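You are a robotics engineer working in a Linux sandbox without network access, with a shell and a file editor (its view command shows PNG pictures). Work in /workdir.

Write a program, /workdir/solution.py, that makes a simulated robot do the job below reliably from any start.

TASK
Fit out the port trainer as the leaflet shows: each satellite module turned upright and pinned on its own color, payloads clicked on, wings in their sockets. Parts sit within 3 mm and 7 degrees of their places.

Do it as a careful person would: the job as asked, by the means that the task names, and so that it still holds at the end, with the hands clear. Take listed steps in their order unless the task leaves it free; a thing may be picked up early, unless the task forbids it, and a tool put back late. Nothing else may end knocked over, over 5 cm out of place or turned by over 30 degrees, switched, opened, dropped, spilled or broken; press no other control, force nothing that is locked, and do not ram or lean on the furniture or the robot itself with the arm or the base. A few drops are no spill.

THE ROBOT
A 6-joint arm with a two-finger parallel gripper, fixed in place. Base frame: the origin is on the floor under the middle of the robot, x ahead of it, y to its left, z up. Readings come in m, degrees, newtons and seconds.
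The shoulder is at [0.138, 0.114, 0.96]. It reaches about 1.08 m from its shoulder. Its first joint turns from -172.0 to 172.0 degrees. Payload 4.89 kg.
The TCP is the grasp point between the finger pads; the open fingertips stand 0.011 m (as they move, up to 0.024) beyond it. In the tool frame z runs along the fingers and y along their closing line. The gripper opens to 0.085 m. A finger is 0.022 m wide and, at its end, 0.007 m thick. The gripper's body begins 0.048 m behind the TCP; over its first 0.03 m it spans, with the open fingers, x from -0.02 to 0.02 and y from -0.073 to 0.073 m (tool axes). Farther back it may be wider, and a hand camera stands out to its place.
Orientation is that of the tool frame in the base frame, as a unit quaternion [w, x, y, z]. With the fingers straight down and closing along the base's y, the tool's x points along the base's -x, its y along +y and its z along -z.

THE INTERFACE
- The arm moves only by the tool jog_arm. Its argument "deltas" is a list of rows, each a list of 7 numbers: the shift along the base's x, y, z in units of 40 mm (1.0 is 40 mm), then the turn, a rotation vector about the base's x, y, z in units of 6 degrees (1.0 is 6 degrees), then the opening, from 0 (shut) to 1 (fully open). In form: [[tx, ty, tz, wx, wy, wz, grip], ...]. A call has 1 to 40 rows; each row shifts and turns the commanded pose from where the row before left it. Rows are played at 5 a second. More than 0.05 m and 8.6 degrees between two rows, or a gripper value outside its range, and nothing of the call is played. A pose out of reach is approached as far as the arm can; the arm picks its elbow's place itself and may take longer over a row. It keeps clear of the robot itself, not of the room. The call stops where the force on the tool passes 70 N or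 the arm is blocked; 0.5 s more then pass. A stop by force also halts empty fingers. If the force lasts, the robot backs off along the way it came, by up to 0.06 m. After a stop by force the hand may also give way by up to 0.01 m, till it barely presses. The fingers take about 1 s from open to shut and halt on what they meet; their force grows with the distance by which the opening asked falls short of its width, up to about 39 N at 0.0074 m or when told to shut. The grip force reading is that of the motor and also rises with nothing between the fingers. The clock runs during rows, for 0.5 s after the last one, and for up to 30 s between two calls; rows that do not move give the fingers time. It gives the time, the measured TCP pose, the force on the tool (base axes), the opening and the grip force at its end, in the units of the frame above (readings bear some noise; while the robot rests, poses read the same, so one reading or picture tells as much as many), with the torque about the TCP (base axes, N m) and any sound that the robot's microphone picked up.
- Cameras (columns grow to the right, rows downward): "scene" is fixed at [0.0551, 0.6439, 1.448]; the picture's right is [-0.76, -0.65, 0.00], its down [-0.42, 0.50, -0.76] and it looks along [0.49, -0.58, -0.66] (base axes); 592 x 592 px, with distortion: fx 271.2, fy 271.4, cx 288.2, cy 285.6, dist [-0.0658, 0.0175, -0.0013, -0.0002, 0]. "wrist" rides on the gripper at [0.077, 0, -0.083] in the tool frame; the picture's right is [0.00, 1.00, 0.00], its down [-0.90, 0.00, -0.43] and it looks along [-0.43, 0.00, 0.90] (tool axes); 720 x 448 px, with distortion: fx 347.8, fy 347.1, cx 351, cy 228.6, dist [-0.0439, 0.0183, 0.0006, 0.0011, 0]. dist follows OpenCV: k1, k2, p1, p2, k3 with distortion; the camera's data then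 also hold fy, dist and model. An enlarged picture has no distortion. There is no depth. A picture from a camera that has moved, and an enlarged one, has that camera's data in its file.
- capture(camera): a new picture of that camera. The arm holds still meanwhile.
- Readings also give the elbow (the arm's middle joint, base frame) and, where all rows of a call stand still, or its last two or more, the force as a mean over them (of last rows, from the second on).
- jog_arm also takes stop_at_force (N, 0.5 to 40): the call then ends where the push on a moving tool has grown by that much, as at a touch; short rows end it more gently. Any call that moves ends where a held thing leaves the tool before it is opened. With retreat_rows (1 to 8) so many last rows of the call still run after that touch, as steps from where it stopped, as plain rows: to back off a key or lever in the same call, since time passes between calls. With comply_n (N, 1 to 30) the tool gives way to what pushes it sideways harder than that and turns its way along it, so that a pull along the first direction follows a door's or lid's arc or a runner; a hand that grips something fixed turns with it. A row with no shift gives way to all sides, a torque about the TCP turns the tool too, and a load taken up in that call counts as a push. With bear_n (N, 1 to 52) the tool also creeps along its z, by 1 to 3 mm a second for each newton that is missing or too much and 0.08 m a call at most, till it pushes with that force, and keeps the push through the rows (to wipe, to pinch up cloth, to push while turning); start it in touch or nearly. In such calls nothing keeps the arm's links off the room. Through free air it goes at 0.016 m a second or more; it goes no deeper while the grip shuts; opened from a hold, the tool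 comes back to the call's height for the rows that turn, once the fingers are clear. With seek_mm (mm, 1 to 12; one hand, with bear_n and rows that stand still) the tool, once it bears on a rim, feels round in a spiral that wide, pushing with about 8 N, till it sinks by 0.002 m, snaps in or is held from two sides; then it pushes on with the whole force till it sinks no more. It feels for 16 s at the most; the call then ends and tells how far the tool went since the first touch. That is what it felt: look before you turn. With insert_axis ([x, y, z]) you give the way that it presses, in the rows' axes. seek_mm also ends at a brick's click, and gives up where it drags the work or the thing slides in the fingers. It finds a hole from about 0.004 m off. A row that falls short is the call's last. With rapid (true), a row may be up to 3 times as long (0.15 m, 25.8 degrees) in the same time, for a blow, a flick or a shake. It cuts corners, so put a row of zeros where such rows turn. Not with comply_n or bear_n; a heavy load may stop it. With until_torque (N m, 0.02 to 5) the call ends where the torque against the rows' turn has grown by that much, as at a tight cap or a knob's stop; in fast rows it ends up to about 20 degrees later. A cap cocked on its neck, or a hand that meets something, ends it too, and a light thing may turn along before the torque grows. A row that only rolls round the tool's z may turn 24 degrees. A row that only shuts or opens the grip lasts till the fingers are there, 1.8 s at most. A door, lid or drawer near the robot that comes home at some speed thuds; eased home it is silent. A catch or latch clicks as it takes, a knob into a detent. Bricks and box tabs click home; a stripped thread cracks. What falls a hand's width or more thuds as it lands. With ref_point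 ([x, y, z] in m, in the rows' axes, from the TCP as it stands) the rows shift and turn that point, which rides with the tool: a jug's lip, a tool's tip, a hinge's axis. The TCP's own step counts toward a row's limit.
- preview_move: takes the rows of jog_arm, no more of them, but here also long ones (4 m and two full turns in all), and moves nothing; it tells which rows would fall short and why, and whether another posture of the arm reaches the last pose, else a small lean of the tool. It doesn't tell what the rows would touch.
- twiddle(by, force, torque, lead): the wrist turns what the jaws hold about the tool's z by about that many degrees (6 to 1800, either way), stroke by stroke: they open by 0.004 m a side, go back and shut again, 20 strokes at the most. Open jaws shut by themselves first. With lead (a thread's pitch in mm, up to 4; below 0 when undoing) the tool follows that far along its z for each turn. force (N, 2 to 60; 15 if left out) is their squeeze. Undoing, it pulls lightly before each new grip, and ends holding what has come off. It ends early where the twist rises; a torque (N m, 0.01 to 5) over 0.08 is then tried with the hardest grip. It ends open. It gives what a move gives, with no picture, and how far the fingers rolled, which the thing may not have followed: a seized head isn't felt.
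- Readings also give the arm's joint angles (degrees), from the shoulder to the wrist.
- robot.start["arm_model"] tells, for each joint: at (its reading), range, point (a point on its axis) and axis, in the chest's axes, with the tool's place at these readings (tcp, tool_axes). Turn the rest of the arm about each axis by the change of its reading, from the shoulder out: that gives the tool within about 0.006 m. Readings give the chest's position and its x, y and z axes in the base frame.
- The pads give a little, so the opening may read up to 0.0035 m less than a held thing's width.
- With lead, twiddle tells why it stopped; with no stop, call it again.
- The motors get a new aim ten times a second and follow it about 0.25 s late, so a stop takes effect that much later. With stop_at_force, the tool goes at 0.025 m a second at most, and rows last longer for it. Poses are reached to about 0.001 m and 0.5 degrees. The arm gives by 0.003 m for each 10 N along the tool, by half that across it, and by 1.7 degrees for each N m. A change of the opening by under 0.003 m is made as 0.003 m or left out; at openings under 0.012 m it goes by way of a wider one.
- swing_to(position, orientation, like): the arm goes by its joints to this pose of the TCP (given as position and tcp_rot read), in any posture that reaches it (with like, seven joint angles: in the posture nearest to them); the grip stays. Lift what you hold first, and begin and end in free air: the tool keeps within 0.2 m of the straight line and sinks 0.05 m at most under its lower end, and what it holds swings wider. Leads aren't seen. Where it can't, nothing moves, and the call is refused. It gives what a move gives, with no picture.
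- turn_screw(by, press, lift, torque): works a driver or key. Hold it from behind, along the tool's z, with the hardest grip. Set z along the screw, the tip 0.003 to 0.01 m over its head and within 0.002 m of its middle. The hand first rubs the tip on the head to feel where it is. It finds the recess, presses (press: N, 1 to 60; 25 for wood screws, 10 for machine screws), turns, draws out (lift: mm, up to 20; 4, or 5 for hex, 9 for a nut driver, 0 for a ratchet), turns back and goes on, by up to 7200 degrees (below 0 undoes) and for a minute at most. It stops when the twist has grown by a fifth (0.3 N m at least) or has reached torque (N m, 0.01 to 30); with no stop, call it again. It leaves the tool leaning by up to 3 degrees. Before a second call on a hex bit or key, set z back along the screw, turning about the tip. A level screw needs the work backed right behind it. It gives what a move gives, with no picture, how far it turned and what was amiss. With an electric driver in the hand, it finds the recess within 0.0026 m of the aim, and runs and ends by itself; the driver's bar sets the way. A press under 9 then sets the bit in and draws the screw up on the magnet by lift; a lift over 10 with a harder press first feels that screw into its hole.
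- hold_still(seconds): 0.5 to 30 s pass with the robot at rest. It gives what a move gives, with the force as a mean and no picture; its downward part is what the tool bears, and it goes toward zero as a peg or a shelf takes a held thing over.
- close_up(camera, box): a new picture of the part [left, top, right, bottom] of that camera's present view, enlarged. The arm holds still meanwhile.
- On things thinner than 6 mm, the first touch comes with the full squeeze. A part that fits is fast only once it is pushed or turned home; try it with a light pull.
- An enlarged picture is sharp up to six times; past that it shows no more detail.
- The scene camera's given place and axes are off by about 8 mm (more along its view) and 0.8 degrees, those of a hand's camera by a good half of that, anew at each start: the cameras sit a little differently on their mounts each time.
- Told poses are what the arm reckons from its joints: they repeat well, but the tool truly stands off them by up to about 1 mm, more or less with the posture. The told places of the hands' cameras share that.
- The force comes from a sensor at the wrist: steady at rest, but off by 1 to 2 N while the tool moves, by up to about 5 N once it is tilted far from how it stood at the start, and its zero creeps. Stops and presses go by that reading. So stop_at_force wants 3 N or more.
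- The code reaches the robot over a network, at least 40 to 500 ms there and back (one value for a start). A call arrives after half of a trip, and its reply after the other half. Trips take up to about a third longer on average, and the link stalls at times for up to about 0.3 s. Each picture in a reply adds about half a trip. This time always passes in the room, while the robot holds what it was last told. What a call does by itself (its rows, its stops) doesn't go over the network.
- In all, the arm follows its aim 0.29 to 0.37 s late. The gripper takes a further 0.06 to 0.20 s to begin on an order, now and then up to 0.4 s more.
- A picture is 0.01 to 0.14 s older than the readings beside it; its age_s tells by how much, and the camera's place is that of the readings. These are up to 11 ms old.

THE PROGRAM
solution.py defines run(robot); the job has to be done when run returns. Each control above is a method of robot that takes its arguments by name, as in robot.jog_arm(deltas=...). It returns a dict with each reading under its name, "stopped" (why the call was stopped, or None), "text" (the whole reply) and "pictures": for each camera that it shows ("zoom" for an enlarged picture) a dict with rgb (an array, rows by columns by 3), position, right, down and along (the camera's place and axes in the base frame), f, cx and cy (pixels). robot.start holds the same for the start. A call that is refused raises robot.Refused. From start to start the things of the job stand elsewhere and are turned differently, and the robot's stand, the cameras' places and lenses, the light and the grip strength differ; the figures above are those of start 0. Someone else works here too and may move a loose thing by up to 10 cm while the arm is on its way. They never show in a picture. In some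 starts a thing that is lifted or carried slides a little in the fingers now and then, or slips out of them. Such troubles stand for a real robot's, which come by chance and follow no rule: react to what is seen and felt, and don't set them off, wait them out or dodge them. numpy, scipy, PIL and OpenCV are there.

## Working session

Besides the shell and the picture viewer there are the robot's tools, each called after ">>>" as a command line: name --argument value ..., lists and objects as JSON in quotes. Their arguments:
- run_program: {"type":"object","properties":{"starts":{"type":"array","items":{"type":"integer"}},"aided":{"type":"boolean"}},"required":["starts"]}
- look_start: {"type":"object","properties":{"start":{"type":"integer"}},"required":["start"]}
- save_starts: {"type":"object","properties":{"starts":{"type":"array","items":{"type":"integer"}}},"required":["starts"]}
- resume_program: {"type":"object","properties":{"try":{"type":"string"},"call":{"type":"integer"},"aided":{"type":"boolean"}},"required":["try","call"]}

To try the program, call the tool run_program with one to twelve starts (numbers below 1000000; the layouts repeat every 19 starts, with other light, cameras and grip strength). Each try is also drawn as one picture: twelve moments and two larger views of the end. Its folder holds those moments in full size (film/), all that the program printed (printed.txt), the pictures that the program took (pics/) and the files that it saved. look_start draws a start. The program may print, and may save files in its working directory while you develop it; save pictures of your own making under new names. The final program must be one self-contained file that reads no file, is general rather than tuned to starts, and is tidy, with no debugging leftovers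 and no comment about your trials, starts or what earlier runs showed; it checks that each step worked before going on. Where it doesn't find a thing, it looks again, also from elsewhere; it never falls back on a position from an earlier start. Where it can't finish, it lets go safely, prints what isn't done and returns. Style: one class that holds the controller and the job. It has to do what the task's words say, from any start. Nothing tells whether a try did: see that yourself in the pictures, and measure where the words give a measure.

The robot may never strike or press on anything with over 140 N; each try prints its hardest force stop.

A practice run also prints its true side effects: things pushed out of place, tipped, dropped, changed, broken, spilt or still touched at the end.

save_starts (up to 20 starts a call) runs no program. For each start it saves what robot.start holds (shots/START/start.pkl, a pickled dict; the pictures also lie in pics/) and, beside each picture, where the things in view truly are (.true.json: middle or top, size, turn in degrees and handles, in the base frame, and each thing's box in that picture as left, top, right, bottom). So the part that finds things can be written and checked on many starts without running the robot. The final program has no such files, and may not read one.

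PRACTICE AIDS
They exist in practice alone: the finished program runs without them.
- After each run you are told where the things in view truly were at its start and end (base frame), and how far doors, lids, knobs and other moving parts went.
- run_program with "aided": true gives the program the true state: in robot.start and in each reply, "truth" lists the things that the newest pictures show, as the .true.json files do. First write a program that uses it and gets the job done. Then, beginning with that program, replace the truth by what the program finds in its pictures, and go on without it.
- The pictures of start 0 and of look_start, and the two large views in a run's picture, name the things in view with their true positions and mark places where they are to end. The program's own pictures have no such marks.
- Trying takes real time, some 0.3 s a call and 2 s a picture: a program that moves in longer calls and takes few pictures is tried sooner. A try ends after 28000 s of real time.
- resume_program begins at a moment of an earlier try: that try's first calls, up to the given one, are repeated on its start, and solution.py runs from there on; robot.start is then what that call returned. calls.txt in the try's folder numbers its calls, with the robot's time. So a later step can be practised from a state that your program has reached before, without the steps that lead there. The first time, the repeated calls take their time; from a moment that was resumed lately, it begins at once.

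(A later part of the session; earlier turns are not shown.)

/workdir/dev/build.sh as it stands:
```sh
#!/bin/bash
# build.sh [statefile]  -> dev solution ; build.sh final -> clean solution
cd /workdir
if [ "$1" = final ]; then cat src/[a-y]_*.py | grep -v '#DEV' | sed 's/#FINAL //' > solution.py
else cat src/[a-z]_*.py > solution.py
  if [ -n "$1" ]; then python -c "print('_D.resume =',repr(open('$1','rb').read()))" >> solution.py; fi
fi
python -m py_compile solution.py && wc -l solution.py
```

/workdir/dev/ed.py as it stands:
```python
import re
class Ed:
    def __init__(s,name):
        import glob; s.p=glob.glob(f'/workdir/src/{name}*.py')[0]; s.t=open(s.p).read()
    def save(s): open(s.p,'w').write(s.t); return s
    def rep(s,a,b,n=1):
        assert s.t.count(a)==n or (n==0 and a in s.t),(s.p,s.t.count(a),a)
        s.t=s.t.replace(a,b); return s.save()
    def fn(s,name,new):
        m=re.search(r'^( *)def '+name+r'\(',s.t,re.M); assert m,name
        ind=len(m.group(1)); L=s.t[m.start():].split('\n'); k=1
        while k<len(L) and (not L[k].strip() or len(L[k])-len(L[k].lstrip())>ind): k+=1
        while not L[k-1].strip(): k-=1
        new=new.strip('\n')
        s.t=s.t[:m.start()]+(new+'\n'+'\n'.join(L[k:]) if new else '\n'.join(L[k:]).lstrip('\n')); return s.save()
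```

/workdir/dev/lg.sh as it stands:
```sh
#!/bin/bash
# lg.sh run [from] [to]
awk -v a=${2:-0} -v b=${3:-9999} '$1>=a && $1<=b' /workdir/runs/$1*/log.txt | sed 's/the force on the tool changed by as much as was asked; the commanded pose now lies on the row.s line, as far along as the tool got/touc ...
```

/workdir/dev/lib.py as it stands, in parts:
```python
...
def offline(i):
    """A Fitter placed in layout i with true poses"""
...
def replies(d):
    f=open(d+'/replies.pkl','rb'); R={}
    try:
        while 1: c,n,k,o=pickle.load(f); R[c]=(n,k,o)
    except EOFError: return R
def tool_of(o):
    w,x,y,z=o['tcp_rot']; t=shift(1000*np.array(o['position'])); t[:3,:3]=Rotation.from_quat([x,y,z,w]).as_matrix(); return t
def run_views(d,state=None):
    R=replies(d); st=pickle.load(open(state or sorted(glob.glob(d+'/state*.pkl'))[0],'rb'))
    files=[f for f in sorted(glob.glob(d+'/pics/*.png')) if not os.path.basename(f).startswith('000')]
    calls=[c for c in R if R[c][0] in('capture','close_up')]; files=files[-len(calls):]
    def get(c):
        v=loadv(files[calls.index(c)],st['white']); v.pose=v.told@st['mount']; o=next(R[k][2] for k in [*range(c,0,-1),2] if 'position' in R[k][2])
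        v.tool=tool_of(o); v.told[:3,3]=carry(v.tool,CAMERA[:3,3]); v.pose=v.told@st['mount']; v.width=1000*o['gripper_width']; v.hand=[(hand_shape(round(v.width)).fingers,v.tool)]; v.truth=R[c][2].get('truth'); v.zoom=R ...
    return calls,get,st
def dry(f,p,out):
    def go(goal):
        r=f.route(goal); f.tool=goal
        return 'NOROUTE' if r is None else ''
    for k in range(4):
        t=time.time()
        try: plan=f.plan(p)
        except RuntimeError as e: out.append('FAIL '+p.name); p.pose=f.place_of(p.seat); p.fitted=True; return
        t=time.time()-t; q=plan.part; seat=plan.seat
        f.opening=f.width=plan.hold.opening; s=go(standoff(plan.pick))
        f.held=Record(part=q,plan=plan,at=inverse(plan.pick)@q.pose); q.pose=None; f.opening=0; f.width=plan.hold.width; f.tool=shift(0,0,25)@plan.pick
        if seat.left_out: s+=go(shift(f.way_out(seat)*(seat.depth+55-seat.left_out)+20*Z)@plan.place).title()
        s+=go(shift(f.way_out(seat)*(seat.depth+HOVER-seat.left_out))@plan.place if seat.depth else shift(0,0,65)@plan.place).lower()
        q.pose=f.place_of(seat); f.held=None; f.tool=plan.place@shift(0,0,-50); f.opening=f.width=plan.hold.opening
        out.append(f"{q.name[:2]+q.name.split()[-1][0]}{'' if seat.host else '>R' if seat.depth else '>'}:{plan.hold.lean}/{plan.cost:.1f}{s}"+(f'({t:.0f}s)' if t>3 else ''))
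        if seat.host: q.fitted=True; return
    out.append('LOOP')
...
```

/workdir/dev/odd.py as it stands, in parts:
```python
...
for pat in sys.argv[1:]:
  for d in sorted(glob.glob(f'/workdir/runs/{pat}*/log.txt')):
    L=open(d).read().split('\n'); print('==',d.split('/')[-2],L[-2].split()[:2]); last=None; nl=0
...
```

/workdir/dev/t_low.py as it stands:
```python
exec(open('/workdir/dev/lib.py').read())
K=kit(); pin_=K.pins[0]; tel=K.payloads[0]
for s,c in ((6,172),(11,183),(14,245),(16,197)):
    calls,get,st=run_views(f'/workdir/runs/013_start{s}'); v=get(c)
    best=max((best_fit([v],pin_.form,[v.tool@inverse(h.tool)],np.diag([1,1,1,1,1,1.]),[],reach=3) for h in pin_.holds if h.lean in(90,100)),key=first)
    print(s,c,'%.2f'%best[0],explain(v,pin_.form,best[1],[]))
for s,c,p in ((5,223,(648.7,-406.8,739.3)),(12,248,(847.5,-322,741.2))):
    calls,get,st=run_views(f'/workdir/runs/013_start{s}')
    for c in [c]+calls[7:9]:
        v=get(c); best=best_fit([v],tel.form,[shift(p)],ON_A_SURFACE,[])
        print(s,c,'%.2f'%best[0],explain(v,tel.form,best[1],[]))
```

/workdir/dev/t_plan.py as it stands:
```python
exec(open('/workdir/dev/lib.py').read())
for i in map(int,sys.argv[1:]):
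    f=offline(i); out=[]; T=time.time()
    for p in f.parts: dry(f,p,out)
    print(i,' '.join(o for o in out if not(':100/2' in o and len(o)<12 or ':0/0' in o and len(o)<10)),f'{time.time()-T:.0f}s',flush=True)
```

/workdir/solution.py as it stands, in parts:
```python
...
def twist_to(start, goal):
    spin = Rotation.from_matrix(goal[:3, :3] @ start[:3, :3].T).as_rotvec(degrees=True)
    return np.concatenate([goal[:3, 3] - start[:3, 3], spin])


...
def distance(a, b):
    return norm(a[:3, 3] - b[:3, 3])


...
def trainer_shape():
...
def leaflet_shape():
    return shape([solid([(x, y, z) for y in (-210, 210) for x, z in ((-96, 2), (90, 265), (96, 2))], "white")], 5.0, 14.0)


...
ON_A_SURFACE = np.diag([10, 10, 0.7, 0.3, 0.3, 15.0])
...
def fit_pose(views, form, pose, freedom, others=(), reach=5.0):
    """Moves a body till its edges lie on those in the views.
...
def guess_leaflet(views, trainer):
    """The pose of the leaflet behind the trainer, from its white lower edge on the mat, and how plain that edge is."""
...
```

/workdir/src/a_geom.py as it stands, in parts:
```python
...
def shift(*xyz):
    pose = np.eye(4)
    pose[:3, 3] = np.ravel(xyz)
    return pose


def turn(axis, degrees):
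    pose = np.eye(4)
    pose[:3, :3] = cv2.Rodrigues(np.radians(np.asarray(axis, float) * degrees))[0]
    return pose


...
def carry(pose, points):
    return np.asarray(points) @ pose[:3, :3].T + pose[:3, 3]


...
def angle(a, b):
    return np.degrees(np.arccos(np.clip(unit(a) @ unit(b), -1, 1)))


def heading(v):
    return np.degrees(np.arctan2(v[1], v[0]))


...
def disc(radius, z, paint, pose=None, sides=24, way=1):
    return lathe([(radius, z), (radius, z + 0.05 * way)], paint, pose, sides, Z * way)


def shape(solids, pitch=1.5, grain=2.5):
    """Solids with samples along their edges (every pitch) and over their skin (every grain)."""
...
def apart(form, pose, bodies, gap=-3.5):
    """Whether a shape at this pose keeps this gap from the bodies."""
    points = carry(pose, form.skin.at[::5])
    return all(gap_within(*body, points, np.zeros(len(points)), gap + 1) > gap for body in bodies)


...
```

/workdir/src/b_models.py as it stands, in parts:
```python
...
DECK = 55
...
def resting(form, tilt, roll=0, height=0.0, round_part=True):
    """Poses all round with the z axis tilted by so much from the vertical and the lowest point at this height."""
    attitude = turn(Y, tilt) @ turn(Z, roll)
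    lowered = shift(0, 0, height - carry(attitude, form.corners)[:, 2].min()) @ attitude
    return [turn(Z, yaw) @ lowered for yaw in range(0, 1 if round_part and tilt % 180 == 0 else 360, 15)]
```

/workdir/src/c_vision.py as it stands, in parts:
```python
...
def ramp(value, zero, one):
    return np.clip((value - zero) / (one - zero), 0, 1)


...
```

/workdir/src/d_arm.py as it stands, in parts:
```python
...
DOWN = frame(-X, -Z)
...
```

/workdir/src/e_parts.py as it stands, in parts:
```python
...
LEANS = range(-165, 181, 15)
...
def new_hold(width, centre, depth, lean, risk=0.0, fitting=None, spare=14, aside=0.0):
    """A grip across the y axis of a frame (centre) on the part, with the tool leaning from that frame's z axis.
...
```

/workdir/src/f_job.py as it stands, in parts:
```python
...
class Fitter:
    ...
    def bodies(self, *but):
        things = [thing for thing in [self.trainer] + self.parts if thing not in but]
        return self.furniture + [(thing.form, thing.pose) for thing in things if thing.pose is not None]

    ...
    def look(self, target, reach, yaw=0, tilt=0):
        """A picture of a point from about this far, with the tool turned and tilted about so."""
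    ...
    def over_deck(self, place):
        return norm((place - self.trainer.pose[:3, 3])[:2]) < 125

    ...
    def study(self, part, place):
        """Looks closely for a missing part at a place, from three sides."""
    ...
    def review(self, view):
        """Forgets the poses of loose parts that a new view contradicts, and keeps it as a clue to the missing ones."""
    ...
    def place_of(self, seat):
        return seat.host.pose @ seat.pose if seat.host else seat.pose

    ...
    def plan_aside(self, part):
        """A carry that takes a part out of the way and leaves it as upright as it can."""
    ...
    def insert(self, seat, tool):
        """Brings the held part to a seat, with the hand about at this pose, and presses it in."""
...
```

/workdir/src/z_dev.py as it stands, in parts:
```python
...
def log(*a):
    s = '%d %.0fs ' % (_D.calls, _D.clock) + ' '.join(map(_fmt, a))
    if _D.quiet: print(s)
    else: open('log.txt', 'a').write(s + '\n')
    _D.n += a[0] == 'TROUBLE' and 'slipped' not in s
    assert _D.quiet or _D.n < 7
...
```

```bash
cd /workdir && export OMP_NUM_THREADS=1 OPENBLAS_NUM_THREADS=1 && python - <<'E'
import sys; sys.path.insert(0,'dev')
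from ed import Ed
Ed('b_').rep('disc(9.5, 56, "black")','disc(9.5, 56, "any")')
c=Ed('c_')
c.rep('"red": (355, 14, 0.25, 0.40)','"red": (349, 20, 0.25, 0.40)')
c.rep('* ramp(saturation, pale, full) * ramp(value, 15, 35)','* ramp(saturation, pale, full) * ramp(value, 12, 28)')
e=Ed('e_')
e.rep('fitting = (lean / 60) ** 2 + 1.5 * ramp(lean, 10, 40) if abs(lean) <= 75 else np.inf','''seen_end_on = ramp(abs(lean - 43), 35, 20)
        fitting = (lean / 60) ** 2 + 1.5 * (lean > 0) + 9 * seen_end_on if abs(lean) <= 75 else np.inf''')
f=Ed('f_')
f.rep('''        if score < 0.25:
            raise RuntimeError(f"the {held.part.name} does''','''        if score < 0.15:
            raise RuntimeError(f"the {held.part.name} does''')
E
python dev/t_low.py | cut -c1-14 | tr '\n' ';'; (python dev/t_plan.py 0 1 2 3 4 5 6 7 8 9 > /tmp/p1.txt 2>&1 &  python dev/t_plan.py 10 11 12 13 14 15 16 17 18 > /tmp/p2.txt 2>&1; wait); cat /tmp/p1.txt /tmp/p2.txt | sed 's/([0-9]*s)//g' | cut -c1-260
```

```text
6 172 0.42 red;11 183 0.51 re;14 245 0.46 re;16 197 0.43 re;5 223 0.80 gre;5 17 0.77 gree;5 19 0.68 gree;12 248 0.68 gr;12 17 0.66 gre;12 19 0.69 gre;0 grm>:-105/7.3 grm:-45/2.8 blm:-30/2.9 gom:-45/2.9 pum:-60/3.2 15s
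1 grm:-60/3.4 blm>:90/6.7 blm:-30/2.6 gom:-30/2.8 pum>:-105/7.1 pum:-45/2.7 18s
2 grm>:-90/6.9 grm:-45/2.8 blm:-45/3.5 gom:-30/2.8 pum:-60/3.2 17s
3 grm>:-90/7.0 grm:-45/2.9 blm:-45/3.8 gom:-45/3.7 pum:-75/4.4 15s
4 grm>:-90/6.7 grm:-30/2.6 blm:-45/3.9 gom:-30/2.9 pum>:-90/6.6 pum:-30/2.5 20s
5 grm>:-105/7.2 grm:-45/2.8 blm:-30/3.0 gom:-45/3.1 pum:-75/4.0 tht>:0/0.4 30s
6 grm:-45/2.8 blm>:90/6.7 blm:-30/2.5 gom:-30/2.9 pum:-45/2.8 grp:100/3.0 tet>:15/1.1 did:-30/1.8 riw:-30/2.1 31s
7 grm>:-120/7.7 grm:-30/2.6 blm:-45/3.3 gom:-45/3.1 pum>:-105/7.2 pum:-45/2.7 tht:-15/0.8 21s
8 grm>:-105/7.4 grm:-45/2.9 blm>:90/6.8 blm:-30/2.8 gom:-30/2.8 pum>:-90/6.8 pum:-45/2.7 25s
9 grm>:-90/6.9 grm:-45/2.8 blm>:90/6.8 blm:-30/2.6 gom:-45/3.9 pum:-45/2.8 tet>:0/0.6 33s
10 grm>:-90/6.8 grm:-45/2.8 blm>:90/6.8 blm:-30/2.6 gom:-30/2.9 pum>:-90/8.6 pum:-30/2.5 23s
11 grm>:135/10.5 grm:-45/2.2 blm>:90/7.1 blm:-30/3.0 gom:-45/3.4 pum>:-90/6.9 pum:-45/2.7 lew:-15/0.9 21s
12 grm>:-105/7.1 grm:-30/2.6 blm>:90/6.9 blm:-30/2.9 gom:-30/2.9 pum>:-90/6.6 pum:-30/2.5 tht:-30/1.3 22s
13 grm>:-120/7.7 grm:-30/2.6 blm:-45/3.6 gom:-45/2.9 pum>:-90/7.0 pum:-45/2.7 tht:-15/1.4 20s
14 grm>:-105/7.3 grm:-45/2.8 blm>:90/6.9 blm:-30/2.8 gom:-45/2.9 pum>:-90/6.6 pum:-30/2.5 tet>:0/0.4 tht:-15/0.6 did:-52/6.2 33s
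15 grm>:-90/6.8 grm:-30/2.7 blm>:90/6.9 blm:-30/2.8 gom:-45/3.4 pum:-75/4.2 20s
16 grm>:-120/8.2 grm:-45/3.0 blm:-30/2.9 gom:-30/2.8 pum>:-90/9.8 pum:-30/2.6 25s
17 grm>:-90/7.2 grm:-45/2.9 blm:-45/4.1 gom:-30/2.8 pum:-75/3.9 17s
18 grm>:-105/7.3 grm:-45/2.9 blm:-30/2.9 gom:-45/3.2 pum>:-90/6.9 pum:-30/2.5 tht>:0/0.4 26s
```

```bash
cd /workdir && ls pics | head -40 | tr '\n' ' '; ls runs/003_start0/pics runs/002_start1/pics runs/004_start0/pics | grep png | tr '\n' ' ' | cut -c1-1200
```

```text
m1.png m2.png 000_scene.png 000_wrist.png 000_scene.png 000_wrist.png 002_wrist.png 003_zoom.png 004_zoom.png 005_zoom.png 008_wrist.png 009_zoom.png 011_wrist.png 012_zoom.png 015_wrist.png 016_zoom.png 018_wrist.png 019_zoom.png 021_wrist.png 023_zoom.png 027_wrist.png 028_zoom.png 030_wrist.png 031_zoom.png 034_wrist.png 035_zoom.png 037_wrist.png 038_zoom.png 000_scene.png 000_wrist.png 017_zoom.png 018_zoom.png 022_zoom.png 024_zoom.png 027_zoom.png 029_zoom.png 032_zoom.png 034_zoom.png 037_zoom.png 041_zoom.png 043_zoom.png 045_zoom.png 048_zoom.png 050_zoom.png 054_zoom.png 056_zoom.png 061_zoom.png 064_zoom.png 068_zoom.png 071_zoom.png 078_wrist.png 080_wrist.png 082_wrist.png 085_wrist.png 087_wrist.png 098_wrist.png 101_zoom.png 104_zoom.png 109_wrist.png 
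```

View /workdir/runs/013_start15/film.png

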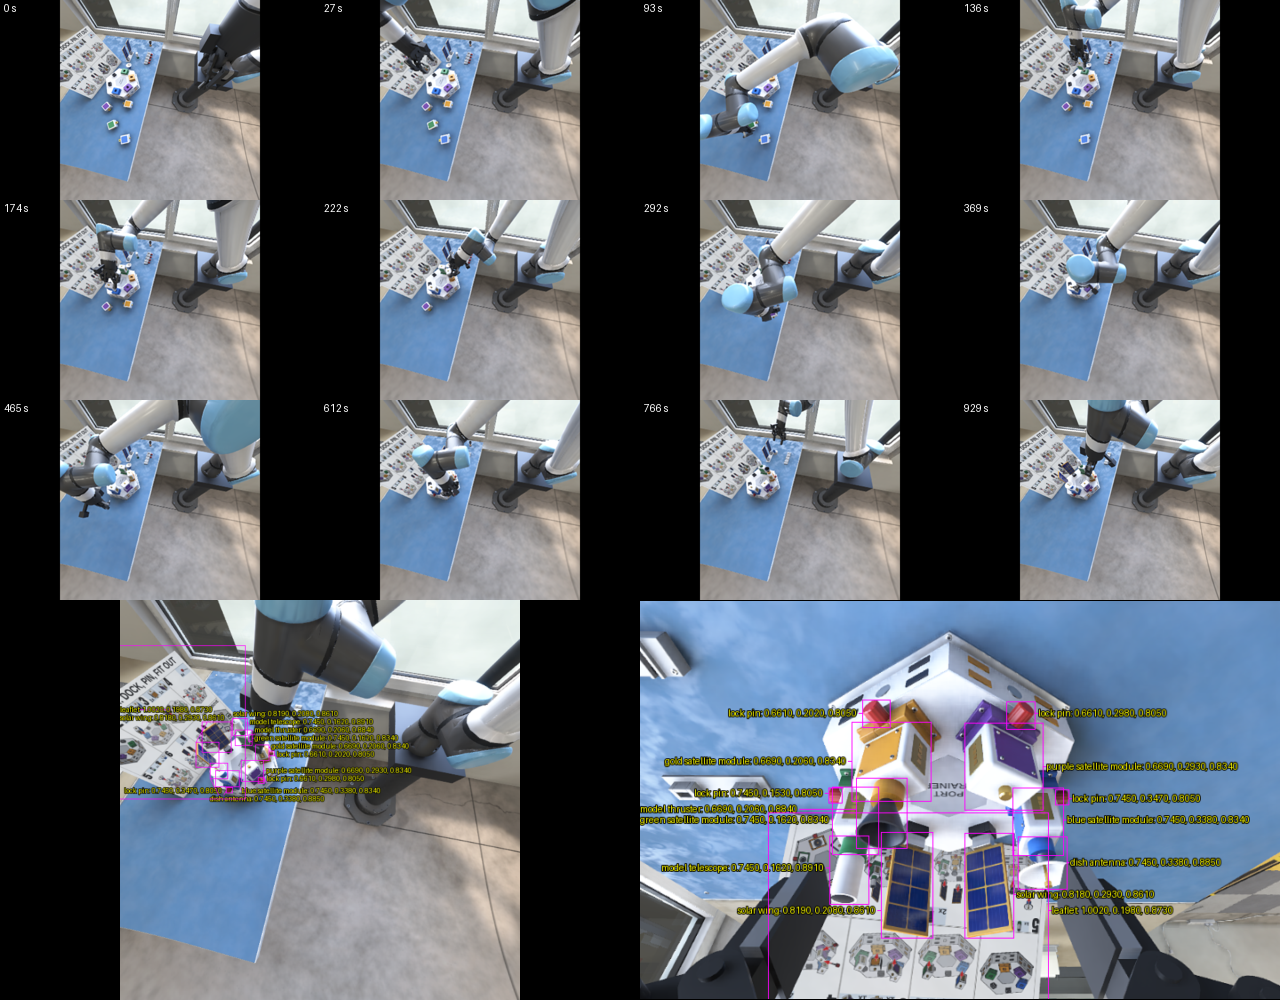

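```bash
cd /workdir && python - <<'E'
import cv2,numpy as np,glob
F=sorted(glob.glob('runs/003_start0/pics/*.png'))[2:14]
ims=[cv2.resize(cv2.imread(f),(300,187)) for f in F]
for i,f in zip(ims,F): cv2.putText(i,f[-14:],(2,12),0,.4,(0,255,255))
cv2.imwrite('pics/m1.png',np.vstack([np.hstack(ims[i:i+4]) for i in (0,4,8)]))
E
```

```text
(no output)
```

View /workdir/pics/m1.png

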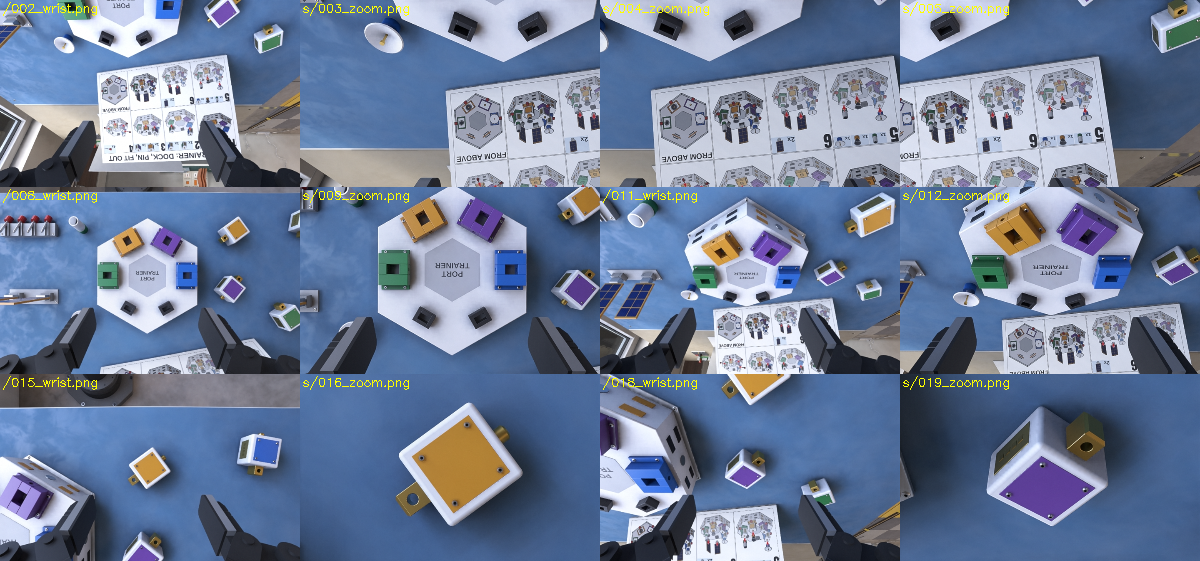

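```bash
cd /workdir && python - <<'E'
import cv2,numpy as np,glob
a=cv2.imread('runs/003_start0/pics/004_zoom.png')[::-1,::-1]
a=cv2.resize(a[:330],None,fx=1.9,fy=1.9,interpolation=cv2.INTER_CUBIC)
b=cv2.imread('runs/003_start0/pics/002_wrist.png')[::-1,::-1][40:200,130:500]
b=cv2.resize(b,(a.shape[1],int(160*a.shape[1]/370)),interpolation=cv2.INTER_CUBIC)
cv2.imwrite('pics/m1.png',np.vstack([b,a]))
E
```

```text
(no output)
```

View /workdir/pics/m1.png

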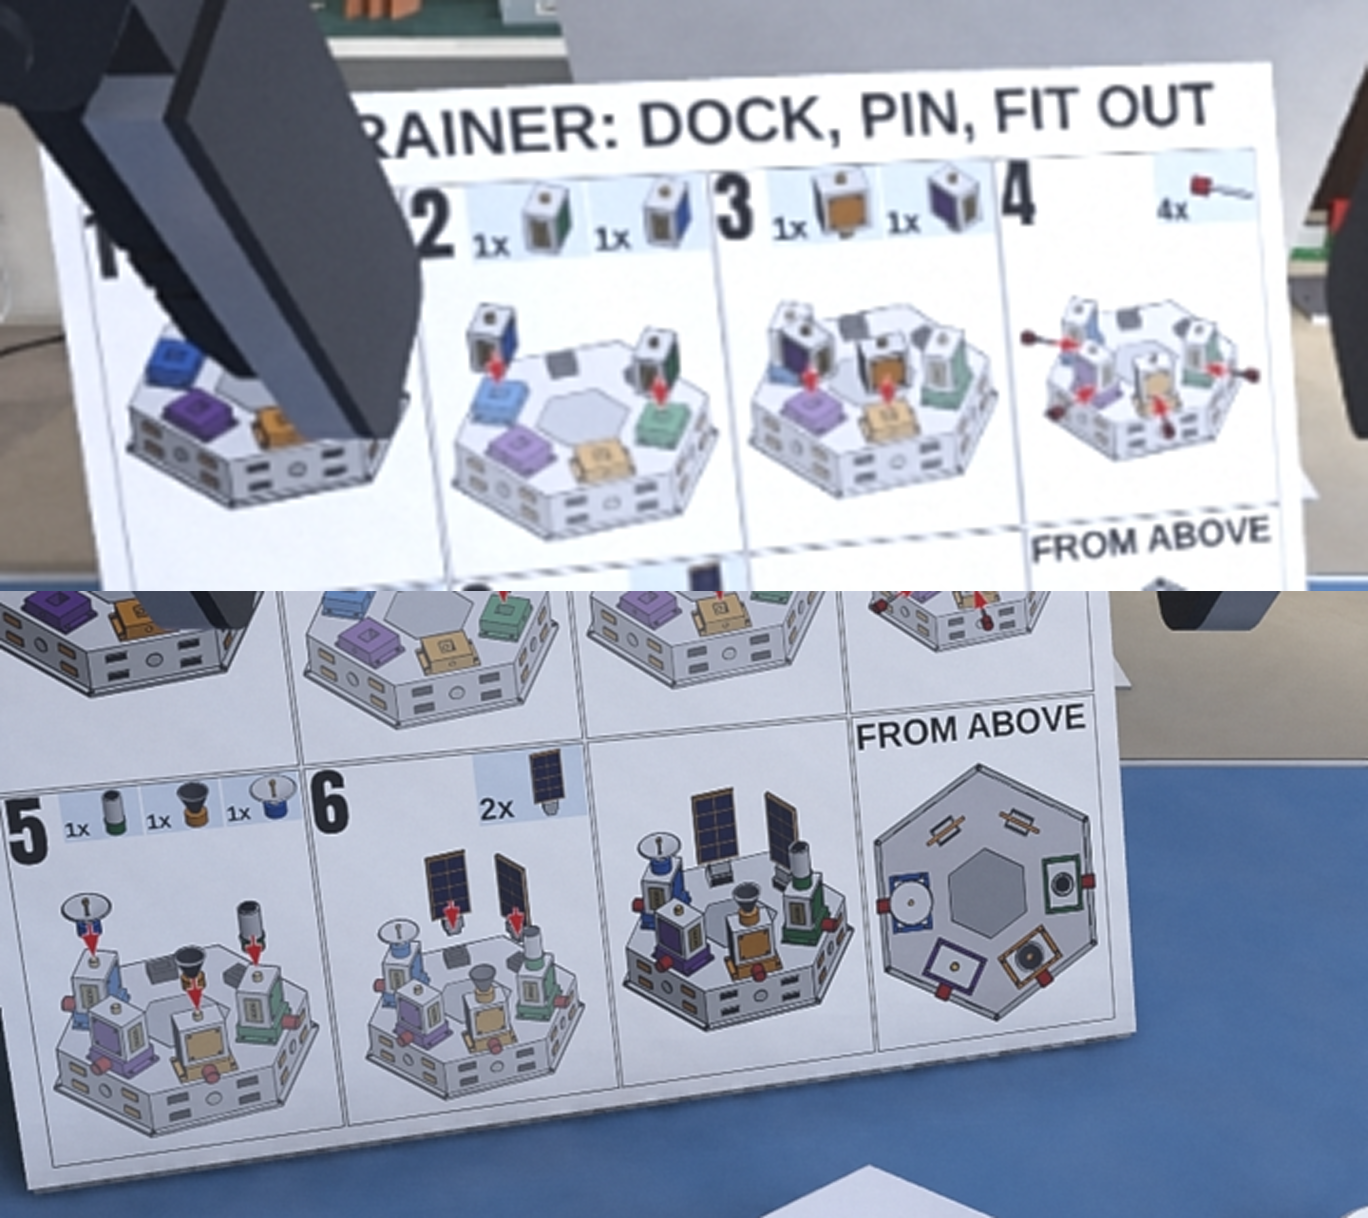

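```bash
cd /workdir && export OMP_NUM_THREADS=1 OPENBLAS_NUM_THREADS=1 && cat > dev/t_drop.py <<'E'
exec(open('/workdir/dev/lib.py').read())
rng=np.random.default_rng(int(sys.argv[1])); which=[int(a) for a in sys.argv[3:]]
for n in range(int(sys.argv[2])):
    i=rng.integers(19); k=which[n%len(which)]; f=offline(i); p=f.parts[k]
    for q in f.parts[:k]: q.pose=f.place_of(q.seat); q.fitted=True
    if p.pose is None: continue
    a,b=p.pose[:3,3],f.place_of(p.seat)[:3,3]
    while True:
        c=a+rng.uniform(0,1)*(b-a)+rng.normal(0,45,3); c[2]=f.bench+DECK*f.over_deck(c)
        tilts=sorted({round(r[2,2],3) for r in p.rests}); t=rng.choice(tilts); R=[r for r in p.rests if round(r[2,2],3)==t]
        r=turn(Z,rng.uniform(0,360))@R[rng.integers(len(R))]
        pose=shift(c-carry(r,p.form.middle)*(1,1,0))@r
        if apart(p.form,shift(0,0,1.5)@pose,f.bodies(p),0.5) and c[0]-f.trainer.pose[0,3]>-230: break
    p.pose=pose; f.tool=shift(f.trainer.pose[:3,3]+[-100,0,330])@DOWN; out=[]; t=time.time()
    dry(f,p,out)
    print(i,p.name,(c-f.trainer.pose[:3,3]).round().astype(int),'z(%.0f,%.0f)'%(angle(pose[:3,2],Z),heading(pose[:3,2])),' '.join(out),flush=True)
E
(timeout 560 python dev/t_drop.py 1 45 4 5 6 7 11 12 > /tmp/d1.txt 2>&1 & timeout 560 python dev/t_drop.py 2 45 8 9 10 > /tmp/d2.txt 2>&1; wait); wc -l /tmp/d1.txt /tmp/d2.txt; cat /tmp/d1.txt /tmp/d2.txt | grep -i "fail\|loop\|noroute\|error" | cut -c1-150
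```

```text
  45 /tmp/d1.txt
  35 /tmp/d2.txt
  80 total
6 blue pin [-112 -204    0] z(180,-14) FAIL blue pin
18 gold pin [-124 -155    0] z(180,-174) FAIL gold pin
13 left wing [  43 -219    0] z(93,3) FAIL left wing
14 right wing [  83 -157    0] z(93,3) FAIL right wing
1 green pin [ -83 -255    0] z(81,133) FAIL green pin
5 purple pin [-153 -215    0] z(180,-87) FAIL purple pin
15 left wing [  56 -160    0] z(93,-179) FAIL left wing
0 right wing [ 107 -336    0] z(93,80) FAIL right wing
0 right wing [  94 -180    0] z(93,146) FAIL right wing
7 green pin [-184 -233    0] z(180,-42) FAIL green pin
8 blue pin [-115 -208    0] z(180,-13) FAIL blue pin
8 left wing [  -6 -258    0] z(93,111) FAIL left wing
14 right wing [  36 -228    0] z(93,-175) FAIL right wing
12 blue pin [-228 -238    0] z(180,25) FAIL blue pin
0 gold pin [ -60 -107   55] z(180,-61) FAIL gold pin
14 left wing [ 116 -118    0] z(93,61) FAIL left wing
17 purple pin [-147  -50    0] z(81,-79) FAIL purple pin
7 left wing [  60 -179    0] z(93,-41) FAIL left wing
11 green pin [ -18 -146    0] z(81,-175) FAIL green pin
17 blue pin [-100 -164    0] z(180,59) FAIL blue pin
0 gold pin [-150 -174    0] z(180,-117) FAIL gold pin
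13 left wing [  -1 -205    0] z(93,153) FAIL left wing
0 blue pin [35 36 55] z(81,166) FAIL blue pin
4 gold pin [ -90 -283    0] z(180,46) FAIL gold pin
18 thruster [-182 -370    0] z(180,54) FAIL thruster
0 telescope [-102 -107    0] z(90,126) FAIL telescope
9 dish [ -8 -45  55] z(156,57) FAIL dish
3 telescope [-44 -12  55] z(90,-75) FAIL telescope
5 thruster [-137 -189    0] z(180,18) FAIL thruster
1 dish [-94 126   0] z(156,-163) FAIL dish
0 dish [  15 -157    0] z(156,111) FAIL dish
5 thruster [-127  -82    0] z(83,59) FAIL thruster
13 dish [  -2 -274    0] z(156,-130) did>:120/9.3(12s) did:-15/1.8NOROUTE
9 thruster [  19 -145    0] z(180,-49) FAIL thruster
16 dish [10 26 55] z(156,-135) FAIL dish
5 thruster [-123 -154    0] z(180,93) FAIL thruster
```

```bash
cd /workdir && export OMP_NUM_THREADS=1 OPENBLAS_NUM_THREADS=1 && cat > dev/slips.py <<'E'
exec(open('/workdir/dev/lib.py').read())
import re
for pat in sys.argv[1:]:
  for d in sorted(glob.glob(f'/workdir/runs/{pat}*')):
    L=open(d+'/log.txt').read().split('\n'); R=None
    for i,l in enumerate(L):
        if 'slipped' in l:
            R=R or replies(d); c=int(l.split()[0]); w=int([x for x in L[:i] if ' width ' in x][-1].split()[0])
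            st=next((x for x in L[i:] if ' study ' in x),'<>')
            print(d[-11:],c,l.split()[4:6],'calls',c-w,'t %.1f'%(R[c][2]['clock']-R[w][2]['clock']),tool_of(R[w][2])[:3,3].round(),tool_of(R[c][2])[:3,3].round(),re.findall('<.*?>',st)[0])
E
python dev/slips.py 012 013; W=150 dev/lg.sh 013_start15 180 200
```

```text
/012_start1 41 ['blue', 'module'] calls 2 t 5.7 [606. 613. 764.] [693. 414. 870.] <[788.4 394.3 755.7] z(90,-170) x-138>
/012_start4 99 ['purple', 'module'] calls 2 t 5.9 [814. 402. 769.] [649. 355. 840.] <[690.7 365.6 756.8] z(90,51) x-24>
013_start10 68 ['gold', 'module'] calls 2 t 3.2 [606. 363. 763.] [606. 363. 858.] <[631.5 358.7 757.9] z(90,166) x-153>
013_start13 33 ['green', 'module'] calls 2 t 3.7 [848. 614. 768.] [844. 610. 861.] <[853.6 616.5 756.2] z(90,33) x26>
013_start13 61 ['green', 'module'] calls 2 t 4.1 [576. 363. 762.] [581. 355. 859.] <[570.8 357.7 756.2] z(90,90) x2>
013_start14 39 ['green', 'module'] calls 2 t 5.2 [682. 181. 766.] [710. 144. 870.] <[679.1 126.3 756.5] z(90,34) x-61>
013_start15 82 ['purple', 'module'] calls 2 t 3.7 [800. 454. 769.] [799. 454. 890.] <[814.4 480.6 758.0] z(90,-30) x-114>
013_start15 279 ['dish', 'slipped'] calls 2 t 6.0 [757.  68. 778.] [ 754.  124. 1010.] <[763.0 -104.1 781.6] z(155,-116) x64>
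/013_start9 68 ['gold', 'module'] calls 2 t 4.1 [568. 288. 766.] [568. 289. 901.] <[577.5 287.5 757.0] z(90,-179) x103>
181 497s check blue pin 0.90 [0.6 0.4 0.3]
181 497s plan gold pin 8.03 lean 105 16 0 [-27.5 27.3 129.1 170.0 83.1 -26.3] [-3.3 32.8 103.9 112.8 91.3 -3.0]
184 512s pick gold pin 0.76 [0.6 0.6 -0.4 0 0.1 -0.2] <[592.7 -88.1 750.0] z(120,179) x-1>
186 518s reached [0.5 -0.6 -0.4 -0.1 0 -0.2]
187 519s width 16.00
190 525s load gold pin 0.72 [-0.2 -0.3 -0.8 0 0.5 -0.2] 16.00
192 531s    reply stopped in row 7: touch [] [0.7 0.3 0.1]
194 535s plan gold pin 2.02 lean 90 16 43 [-3.7 26.7 116.6 134.4 90.6 -3.7] [4.5 26.9 106.9 133.9 90.0 -25.4]
196 537s pick gold pin 0.79 [-3.0 5.6 -0.2 0 0 0.2] <[550.8 105.4 750.3] z(81,-180) x0>
198 543s reached [0.5 0.4 -0.5 0 0 0]
199 545s width 16.00
```

```bash
cd /workdir && export OMP_NUM_THREADS=1 OPENBLAS_NUM_THREADS=1 && python - <<'E'
import sys; sys.path.insert(0,'dev')
from ed import Ed
f=Ed('f_')
f.rep('''                yield from map(self.plan_aside, near[count - 1::-1])
                return
''','''                yield from map(self.plan_aside, near[count - 1::-1])
                break
        yield self.plan_aside(part)
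''')
f.rep('''        for count in range(1, 6):
''','''        for count in range(1, len(near[:5]) + 1):
''')
E
sed -i 's/for k in range(4):/for k in range(6):/' dev/lib.py
(timeout 570 python dev/t_drop.py 3 60 0 1 2 3 > /tmp/d1.txt 2>&1 & timeout 570 python dev/t_drop.py 2 45 8 9 10 > /tmp/d2.txt 2>&1; wait); wc -l /tmp/d1.txt /tmp/d2.txt; cat /tmp/d1.txt /tmp/d2.txt | grep -i "fail\|loop\|noroute\|error" | cut -c1-150
```

```text
  60 /tmp/d1.txt
  35 /tmp/d2.txt
  95 total
18 thruster [-182 -370    0] z(180,54) FAIL thruster
0 telescope [-102 -107    0] z(90,126) FAIL telescope
9 dish [ -8 -45  55] z(156,57) FAIL dish
3 telescope [-44 -12  55] z(90,-75) FAIL telescope
5 thruster [-137 -189    0] z(180,18) FAIL thruster
1 dish [-94 126   0] z(156,-163) FAIL dish
0 dish [  15 -157    0] z(156,111) FAIL dish
5 thruster [-127  -82    0] z(83,59) FAIL thruster
13 dish [  -2 -274    0] z(156,-130) did>:120/9.3(15s) did:-15/1.8NOROUTE
9 thruster [  19 -145    0] z(180,-49) FAIL thruster
5 thruster [-123 -154    0] z(180,93) FAIL thruster
```

```bash
cd /workdir && export OMP_NUM_THREADS=1 OPENBLAS_NUM_THREADS=1 && python - <<'E'
import sys; sys.path.insert(0,'dev')
from ed import Ed
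e=Ed('e_')
e.rep('''    rests = [pose for tilt in tilts for pose in resting(form, tilt)]
''','''    holds += [new_hold(24, shift(0, 0, 7), 5, lean, 2, np.inf, 8) for lean in LEANS if abs(lean) >= 90]
    rests = [pose for tilt in tilts for pose in resting(form, tilt)]
''')
E
(timeout 570 python dev/t_drop.py 1 45 4 5 6 7 11 12 > /tmp/d1.txt 2>&1 & timeout 570 python dev/t_drop.py 2 45 8 9 10 > /tmp/d2.txt 2>&1; wait); wc -l /tmp/d1.txt /tmp/d2.txt; cat /tmp/d1.txt /tmp/d2.txt | grep -i "fail\|loop\|noroute\|error" | sed 's/([0-9]*s)//g' | cut -c1-150
```

```text
  45 /tmp/d1.txt
  32 /tmp/d2.txt
  77 total
6 blue pin [-112 -204    0] z(180,-14) FAIL blue pin
18 gold pin [-124 -155    0] z(180,-174) FAIL gold pin
14 right wing [  83 -157    0] z(93,3) FAIL right wing
1 green pin [ -83 -255    0] z(81,133) FAIL green pin
5 purple pin [-153 -215    0] z(180,-87) FAIL purple pin
15 left wing [  56 -160    0] z(93,-179) FAIL left wing
0 right wing [ 107 -336    0] z(93,80) FAIL right wing
7 green pin [-184 -233    0] z(180,-42) FAIL green pin
8 blue pin [-115 -208    0] z(180,-13) FAIL blue pin
8 left wing [  -6 -258    0] z(93,111) FAIL left wing
14 right wing [  36 -228    0] z(93,-175) FAIL right wing
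12 blue pin [-228 -238    0] z(180,25) FAIL blue pin
0 gold pin [ -60 -107   55] z(180,-61) FAIL gold pin
14 left wing [ 116 -118    0] z(93,61) FAIL left wing
17 purple pin [-147  -50    0] z(81,-79) FAIL purple pin
11 green pin [ -18 -146    0] z(81,-175) FAIL green pin
17 blue pin [-100 -164    0] z(180,59) FAIL blue pin
0 gold pin [-150 -174    0] z(180,-117) FAIL gold pin
0 blue pin [35 36 55] z(81,166) FAIL blue pin
4 gold pin [ -90 -283    0] z(180,46) FAIL gold pin
0 telescope [-102 -107    0] z(90,126) FAIL telescope
3 telescope [-44 -12  55] z(90,-75) FAIL telescope
```

```bash
cd /workdir && export OMP_NUM_THREADS=1 OPENBLAS_NUM_THREADS=1 && cat > dev/t_lf.py <<'E'
exec(open('/workdir/dev/lib.py').read())
for s in sys.argv[1:]:
    calls,get,st=run_views(f'/workdir/runs/013_start{s}'); V=[get(c) for c in calls[:9]]; ref=st['furniture'][0][1]; o=[]
    for n in (2,5,9):
        sc,p=guess_leaflet(V[:n],st['trainer']); q,m=fit_pose(V[:n],leaflet_shape(),p,ON_A_SURFACE,[(trainer_shape(),st['trainer'])],8)
        o.append('%.2f m%.2f d%.0f/%.0f'%(sc*n,m,distance(q,ref),twist_to(q,ref)[5]))
    print(s,*o,sep=' | ')
E
(python dev/t_lf.py 5 6 7 8 9 10 & python dev/t_lf.py 11 12 13 14 15 16; wait); dev/build.sh final; awk 'length>120' solution.py | wc -l; python -m pyflakes solution.py 2>&1 | head; python - <<'E'
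import re,collections
t=open('/workdir/solution.py').read()
c=collections.Counter(re.findall(r'[A-Za-z_]\w*',t))
print([n for n in re.findall(r'^\s*def (\w+)',t,re.M)+re.findall(r'\b([A-Z_]{3,})\b',t) if c[n]==1])
E
```

```text
11 | 1.47 m0.96 d4/0 | 2.78 m0.96 d1/-0 | 5.17 m0.91 d4/0
12 | 1.42 m0.94 d1/0 | 2.98 m0.95 d0/-0 | 5.45 m0.92 d2/0
13 | 1.34 m0.88 d1/-0 | 3.31 m0.90 d0/0 | 5.45 m0.83 d3/-0
14 | 1.28 m0.85 d9/-0 | 3.22 m0.91 d1/-0 | 5.18 m0.84 d4/-0
15 | 1.13 m0.85 d2/0 | 2.68 m0.90 d1/-0 | 4.50 m0.87 d1/0
16 | 1.67 m0.86 d1/0 | 3.23 m0.87 d0/-0 | 5.68 m0.85 d2/0
5 | 1.19 m0.93 d1/0 | 2.91 m0.94 d3/-1 | 5.36 m0.92 d3/-1
6 | 0.98 m0.94 d1/0 | 2.72 m0.94 d0/-0 | 4.67 m0.87 d4/-0
7 | 1.46 m0.96 d2/0 | 2.44 m0.98 d1/-0 | 4.93 m0.92 d6/0
8 | 1.27 m0.90 d2/-0 | 2.79 m0.95 d2/0 | 5.19 m0.90 d5/-0
9 | 1.26 m0.90 d9/0 | 3.13 m0.96 d0/-0 | 5.30 m0.90 d7/1
10 | 1.55 m0.95 d10/1 | 3.10 m0.93 d10/0 | 5.48 m0.92 d8/0
1524 solution.py
42
python3.13: No module named pyflakes
['__init__', 'INTER_CUBIC', 'INTER_LINEAR', 'MORPH_CLOSE', 'MORPH_OPEN', 'CC_STAT_AREA']
```

```bash
cd /workdir && export OMP_NUM_THREADS=1 OPENBLAS_NUM_THREADS=1 && python - <<'E'
import sys; sys.path.insert(0,'dev')
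from ed import Ed
a=Ed('a_')
a.t='''"""Fits out the port trainer as its leaflet shows: modules, pins, payloads and wings, in that order.

Each thing is found by fitting a model of its shape and paints to pictures from the hand's camera. For each part a
hold is chosen that suits both where it lies and where it goes; if there is none, the part is set down and gripped
anew. The held part is sighted over its seat, felt in and looked at. One that was moved or slipped is sought again.

Lengths are in mm and angles in degrees; a pose is a 4 x 4 matrix, and a body is a pair of a shape and its pose.
"""
'''+a.t; a.save()
f=Ed('f_')
f.fn('find_leaflet','''
    def find_leaflet(self, views):
        """Places the leaflet, which the arm has to keep clear of, looking further if these views do not show it."""
        form, others = leaflet_shape(), [(self.trainer.form, self.trainer.pose)]
        stops = [carry(self.trainer.pose, (180, y, 0)) for y in (-200, 200, 0)]
        while True:
            score, pose = guess_leaflet(views, self.trainer.pose)
            pose, matched = fit_pose(views, form, pose, ON_A_SURFACE, others, 8)
            if score * matched > 0.15:
                self.furniture = [(form, pose)]
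                return
            if not stops:
                raise RuntimeError("the leaflet is not in sight")
            views = views[-1:] + [self.look(stops.pop(), 500)]
''')
f.rep('''            if places and len(studied) < 8:
                studied.append(places[0])
                self.study(part, places[0])
            elif stops:
                self.review(self.look(*stops.pop(0)))
            else:
                part.given_up = True
''','''            with suppress(RuntimeError):
                if places and len(studied) < 8:
                    studied.append(places[0])
                    self.study(part, places[0])
                elif stops:
                    self.review(self.look(*stops.pop(0)))
                else:
                    part.given_up = True
''')
e=Ed('e_')
e.rep('''             for lean in (60, 75, 90, 100, 105, 120, 135, 150) for way in (1, -1)]
''','''             for lean in (60, 75, 90, 100, 105, 120, 135, 150) for way in (1, -1)]
    holds += [new_hold(16, np.eye(4), 1, lean, 4, np.inf, 4, aside) for lean in LEANS for aside in (0, 9, -9)]
''')
E
dev/build.sh final; awk 'length>120{print FILENAME":"FNR": "$0}' src/[a-y]_*.py | grep -v '#DEV' | sed 's/^src.\(.\)_[a-z]*.py/\1/'
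```

```text
1544 solution.py
a:117:     return Record(paint=paint, planes=planes, edges=edges, corners=corners, middle=middle, flat=face is not None, detail=1,
b:55:     return shape([lathe([(7.85, -8), (7.85, 7), (6.9, 8)], "red"), lathe([(2.5, -8), (2.5, -47), (1.5, -49)], "steel"), tip], 1.0, 1.5)
b:60:                   lathe([(11.5, 18), (11.5, 56)], "white"), disc(9.5, 56, "any"), disc(5.5, 0, "any", way=-1)], grain=2.0)
b:76:     solids = [box(3.9, 49.9, (28, 127.8), "gold steel navy"), box(13.8, 23.6, (12, 28), "any"), box(9, 16, (0, 12), "any")]
b:79:         solids += [box(cells, 44.8, (31.9, 123.9), "navy", face=X * way), box(strips, 1.6, (31.9, 123.9), "any", face=X * way)]
b:85:     return shape([solid([(x, y, z) for y in (-210, 210) for x, z in ((-96, 2), (90, 265), (96, 2))], "white")], 5.0, 14.0)
c:15:         maps = cv2.initUndistortRectifyMap(lens, np.asarray(data["dist"], float), None, lens, rgb.shape[1::-1], cv2.CV_32F)
c:81:     centre, width, pale, full = {"red": (349, 20, 0.25, 0.40), "gold": (40, 20, 0.24, 0.40), "brass": (65, 50, 0.08, 0.18),
c:84:     return ramp(abs((hue - centre + 180) % 360 - 180), width + 10, width) * ramp(saturation, pale, full) * ramp(value, 12, 28)
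c:102:     index = np.flatnonzero((outline | (e.crease & (np.minimum(left, right) > 0.1))) & within(view, project(view, points)[0], 4))
c:305:             change = ray_at_height(view, pixel + spread[scores.argmax()], middle[2]) - ray_at_height(view, pixel, middle[2])
c:323:             scores = scores + np.minimum(whiteness[:, :len(paper)], -whiteness[:, len(paper):]).clip(0).mean(1) / len(views)
d:64:         for share in (1 - np.cos(np.linspace(0, np.pi, 2 * count + 1)[1:-1])) / 4 + np.arange(1, 2 * count) / (4 * count):
d:96:             solid([(x, y * side, z) for x in (-16, 16) for side in (-1, 1) for y, z in ((20, -48), (43, -85), (38, -98))], "black"),
d:103:         fingers += [solid(pad, "black"), box(15, (side * (half + 7), side * (half + 14.5)), (tip - 48, tip - 6), "black"),
e:35:     return Record(name=name, form=form, paints=paints, turns=turns, holds=holds, seat=seat, rests=rests, racked=list(racked),
e:36:                   after=after, pose=None, last_seen=None, clues=[], wariness=1.0, snapped=False, fitted=False, given_up=False)
e:49:              for width, side in ((50.5, 0), (34.5, 90)) for depth, spare, risk in ((9, 14, 0), (3, 10, 1), (-5, 7, 2.5))]
e:52:     return new_part(colour + " module", form, [colour], HALF_TURNS, holds, seat, resting(form, 90) + resting(form, 90, 90))
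e:56:     holds = [new_hold(16, np.eye(4), 5, lean * way, abs(lean - 100) / 30, 0 if 90 <= lean * way <= 105 else np.inf, 6, 3.5 * way)
e:69:     return new_part(name, form, paints, ANY_TURN, holds, new_seat(shift(0, 0, 25), host, 8, snaps=True), rests, after=host)
e:80:     return new_part(name, form, ["navy"], HALF_TURNS, holds, seat, resting(form, 92.9), resting(form, 0, height=6, round_part=False))
e:93:                   wings=[wing("left wing", SOCKETS[0], wing_form, trainer), wing("right wing", SOCKETS[1], wing_form, trainer)])
f:100:         """The least gap from the arm and its load (points in the tool frame) to the bodies, the bench and the window."""
f:132:                 return self.room(pose, TALLEST_LOOSE_PART) > min(margin, 2 + 0.2 * min(distance(pose, start), distance(pose, goal)))
f:172:             found = guess_poses(view, form, ("purple", "green", "gold"), rests, [], lambda pose: 300 < pose[0, 3] < 1100)
f:173:             return max(((agreement([view], form, pose, []), pose) for _, pose in found[:5]), key=first, default=(0, None))
f:231:         """Places a rack under the like parts that lie in one, sorts these from left to right and returns their poses."""
f:238:             self.furniture.append((rack_shape(distance(poses[0], poses[-1])), frame(self.trainer.pose[:3, 0], Z, middle)))
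f:247:         return [part for part in self.parts if part.pose is None and not part.given_up and not (self.held and self.held.part is part)]
f:282:         starts = [pose for pose in starts if lowest(pose) > -8 and apart(form, shift(0, 0, 3 + 4 * askew) @ pose, others)]
f:283:         return best_fit(views, form, starts, ANYHOW if askew else ON_A_SURFACE, others, 8 if askew else 3, 8 if askew else 5)
f:347:         """How far a part's middle is from where it belongs, across its way in and along it, and how far it is turned."""
f:372:             checks = [(tool, shut, NOTHING)] + [(step, hold.opening, NOTHING) for step in [tool] + line(tool, standoff(tool), 18)]
f:392:         for cost, hold in sorted(((hold.risk + (hold.fitting if target.depth else 0), hold) for hold in part.holds), key=first):
f:411:         cost = -2 * np.minimum(room, 130) + 0.3 * norm(spots - part.pose[:3, 3], axis=1) + (norm(spots[:, :2], axis=1) - 660) ** 2 / 250
f:435:                     move.cost += 3 + min(self.carry_plan(part, rest, part.seat, bodies, memo).cost, 30 if nearer_upright else np.inf)
f:443:             moves = [self.carry_plan(part, source, rest, bodies, memo) for rest in rests if distance(rest.pose, part.pose) > 60]
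f:490:         if self.missing() or min(self.clearance(step, hold.opening, self.bodies(part)) for step in line(self.tool, tool, 12)) < 0.5:
f:505:         self.held = Record(part=part, plan=plan, at=inverse(self.tool) @ tool @ inverse(hold.tool), down=-self.tool[2, :3])
f:530:             slides = [np.zeros(3)] + [way * far for way in (before, unit(before + now), now) for far in (3, 6, 9, 13, 17)]
```

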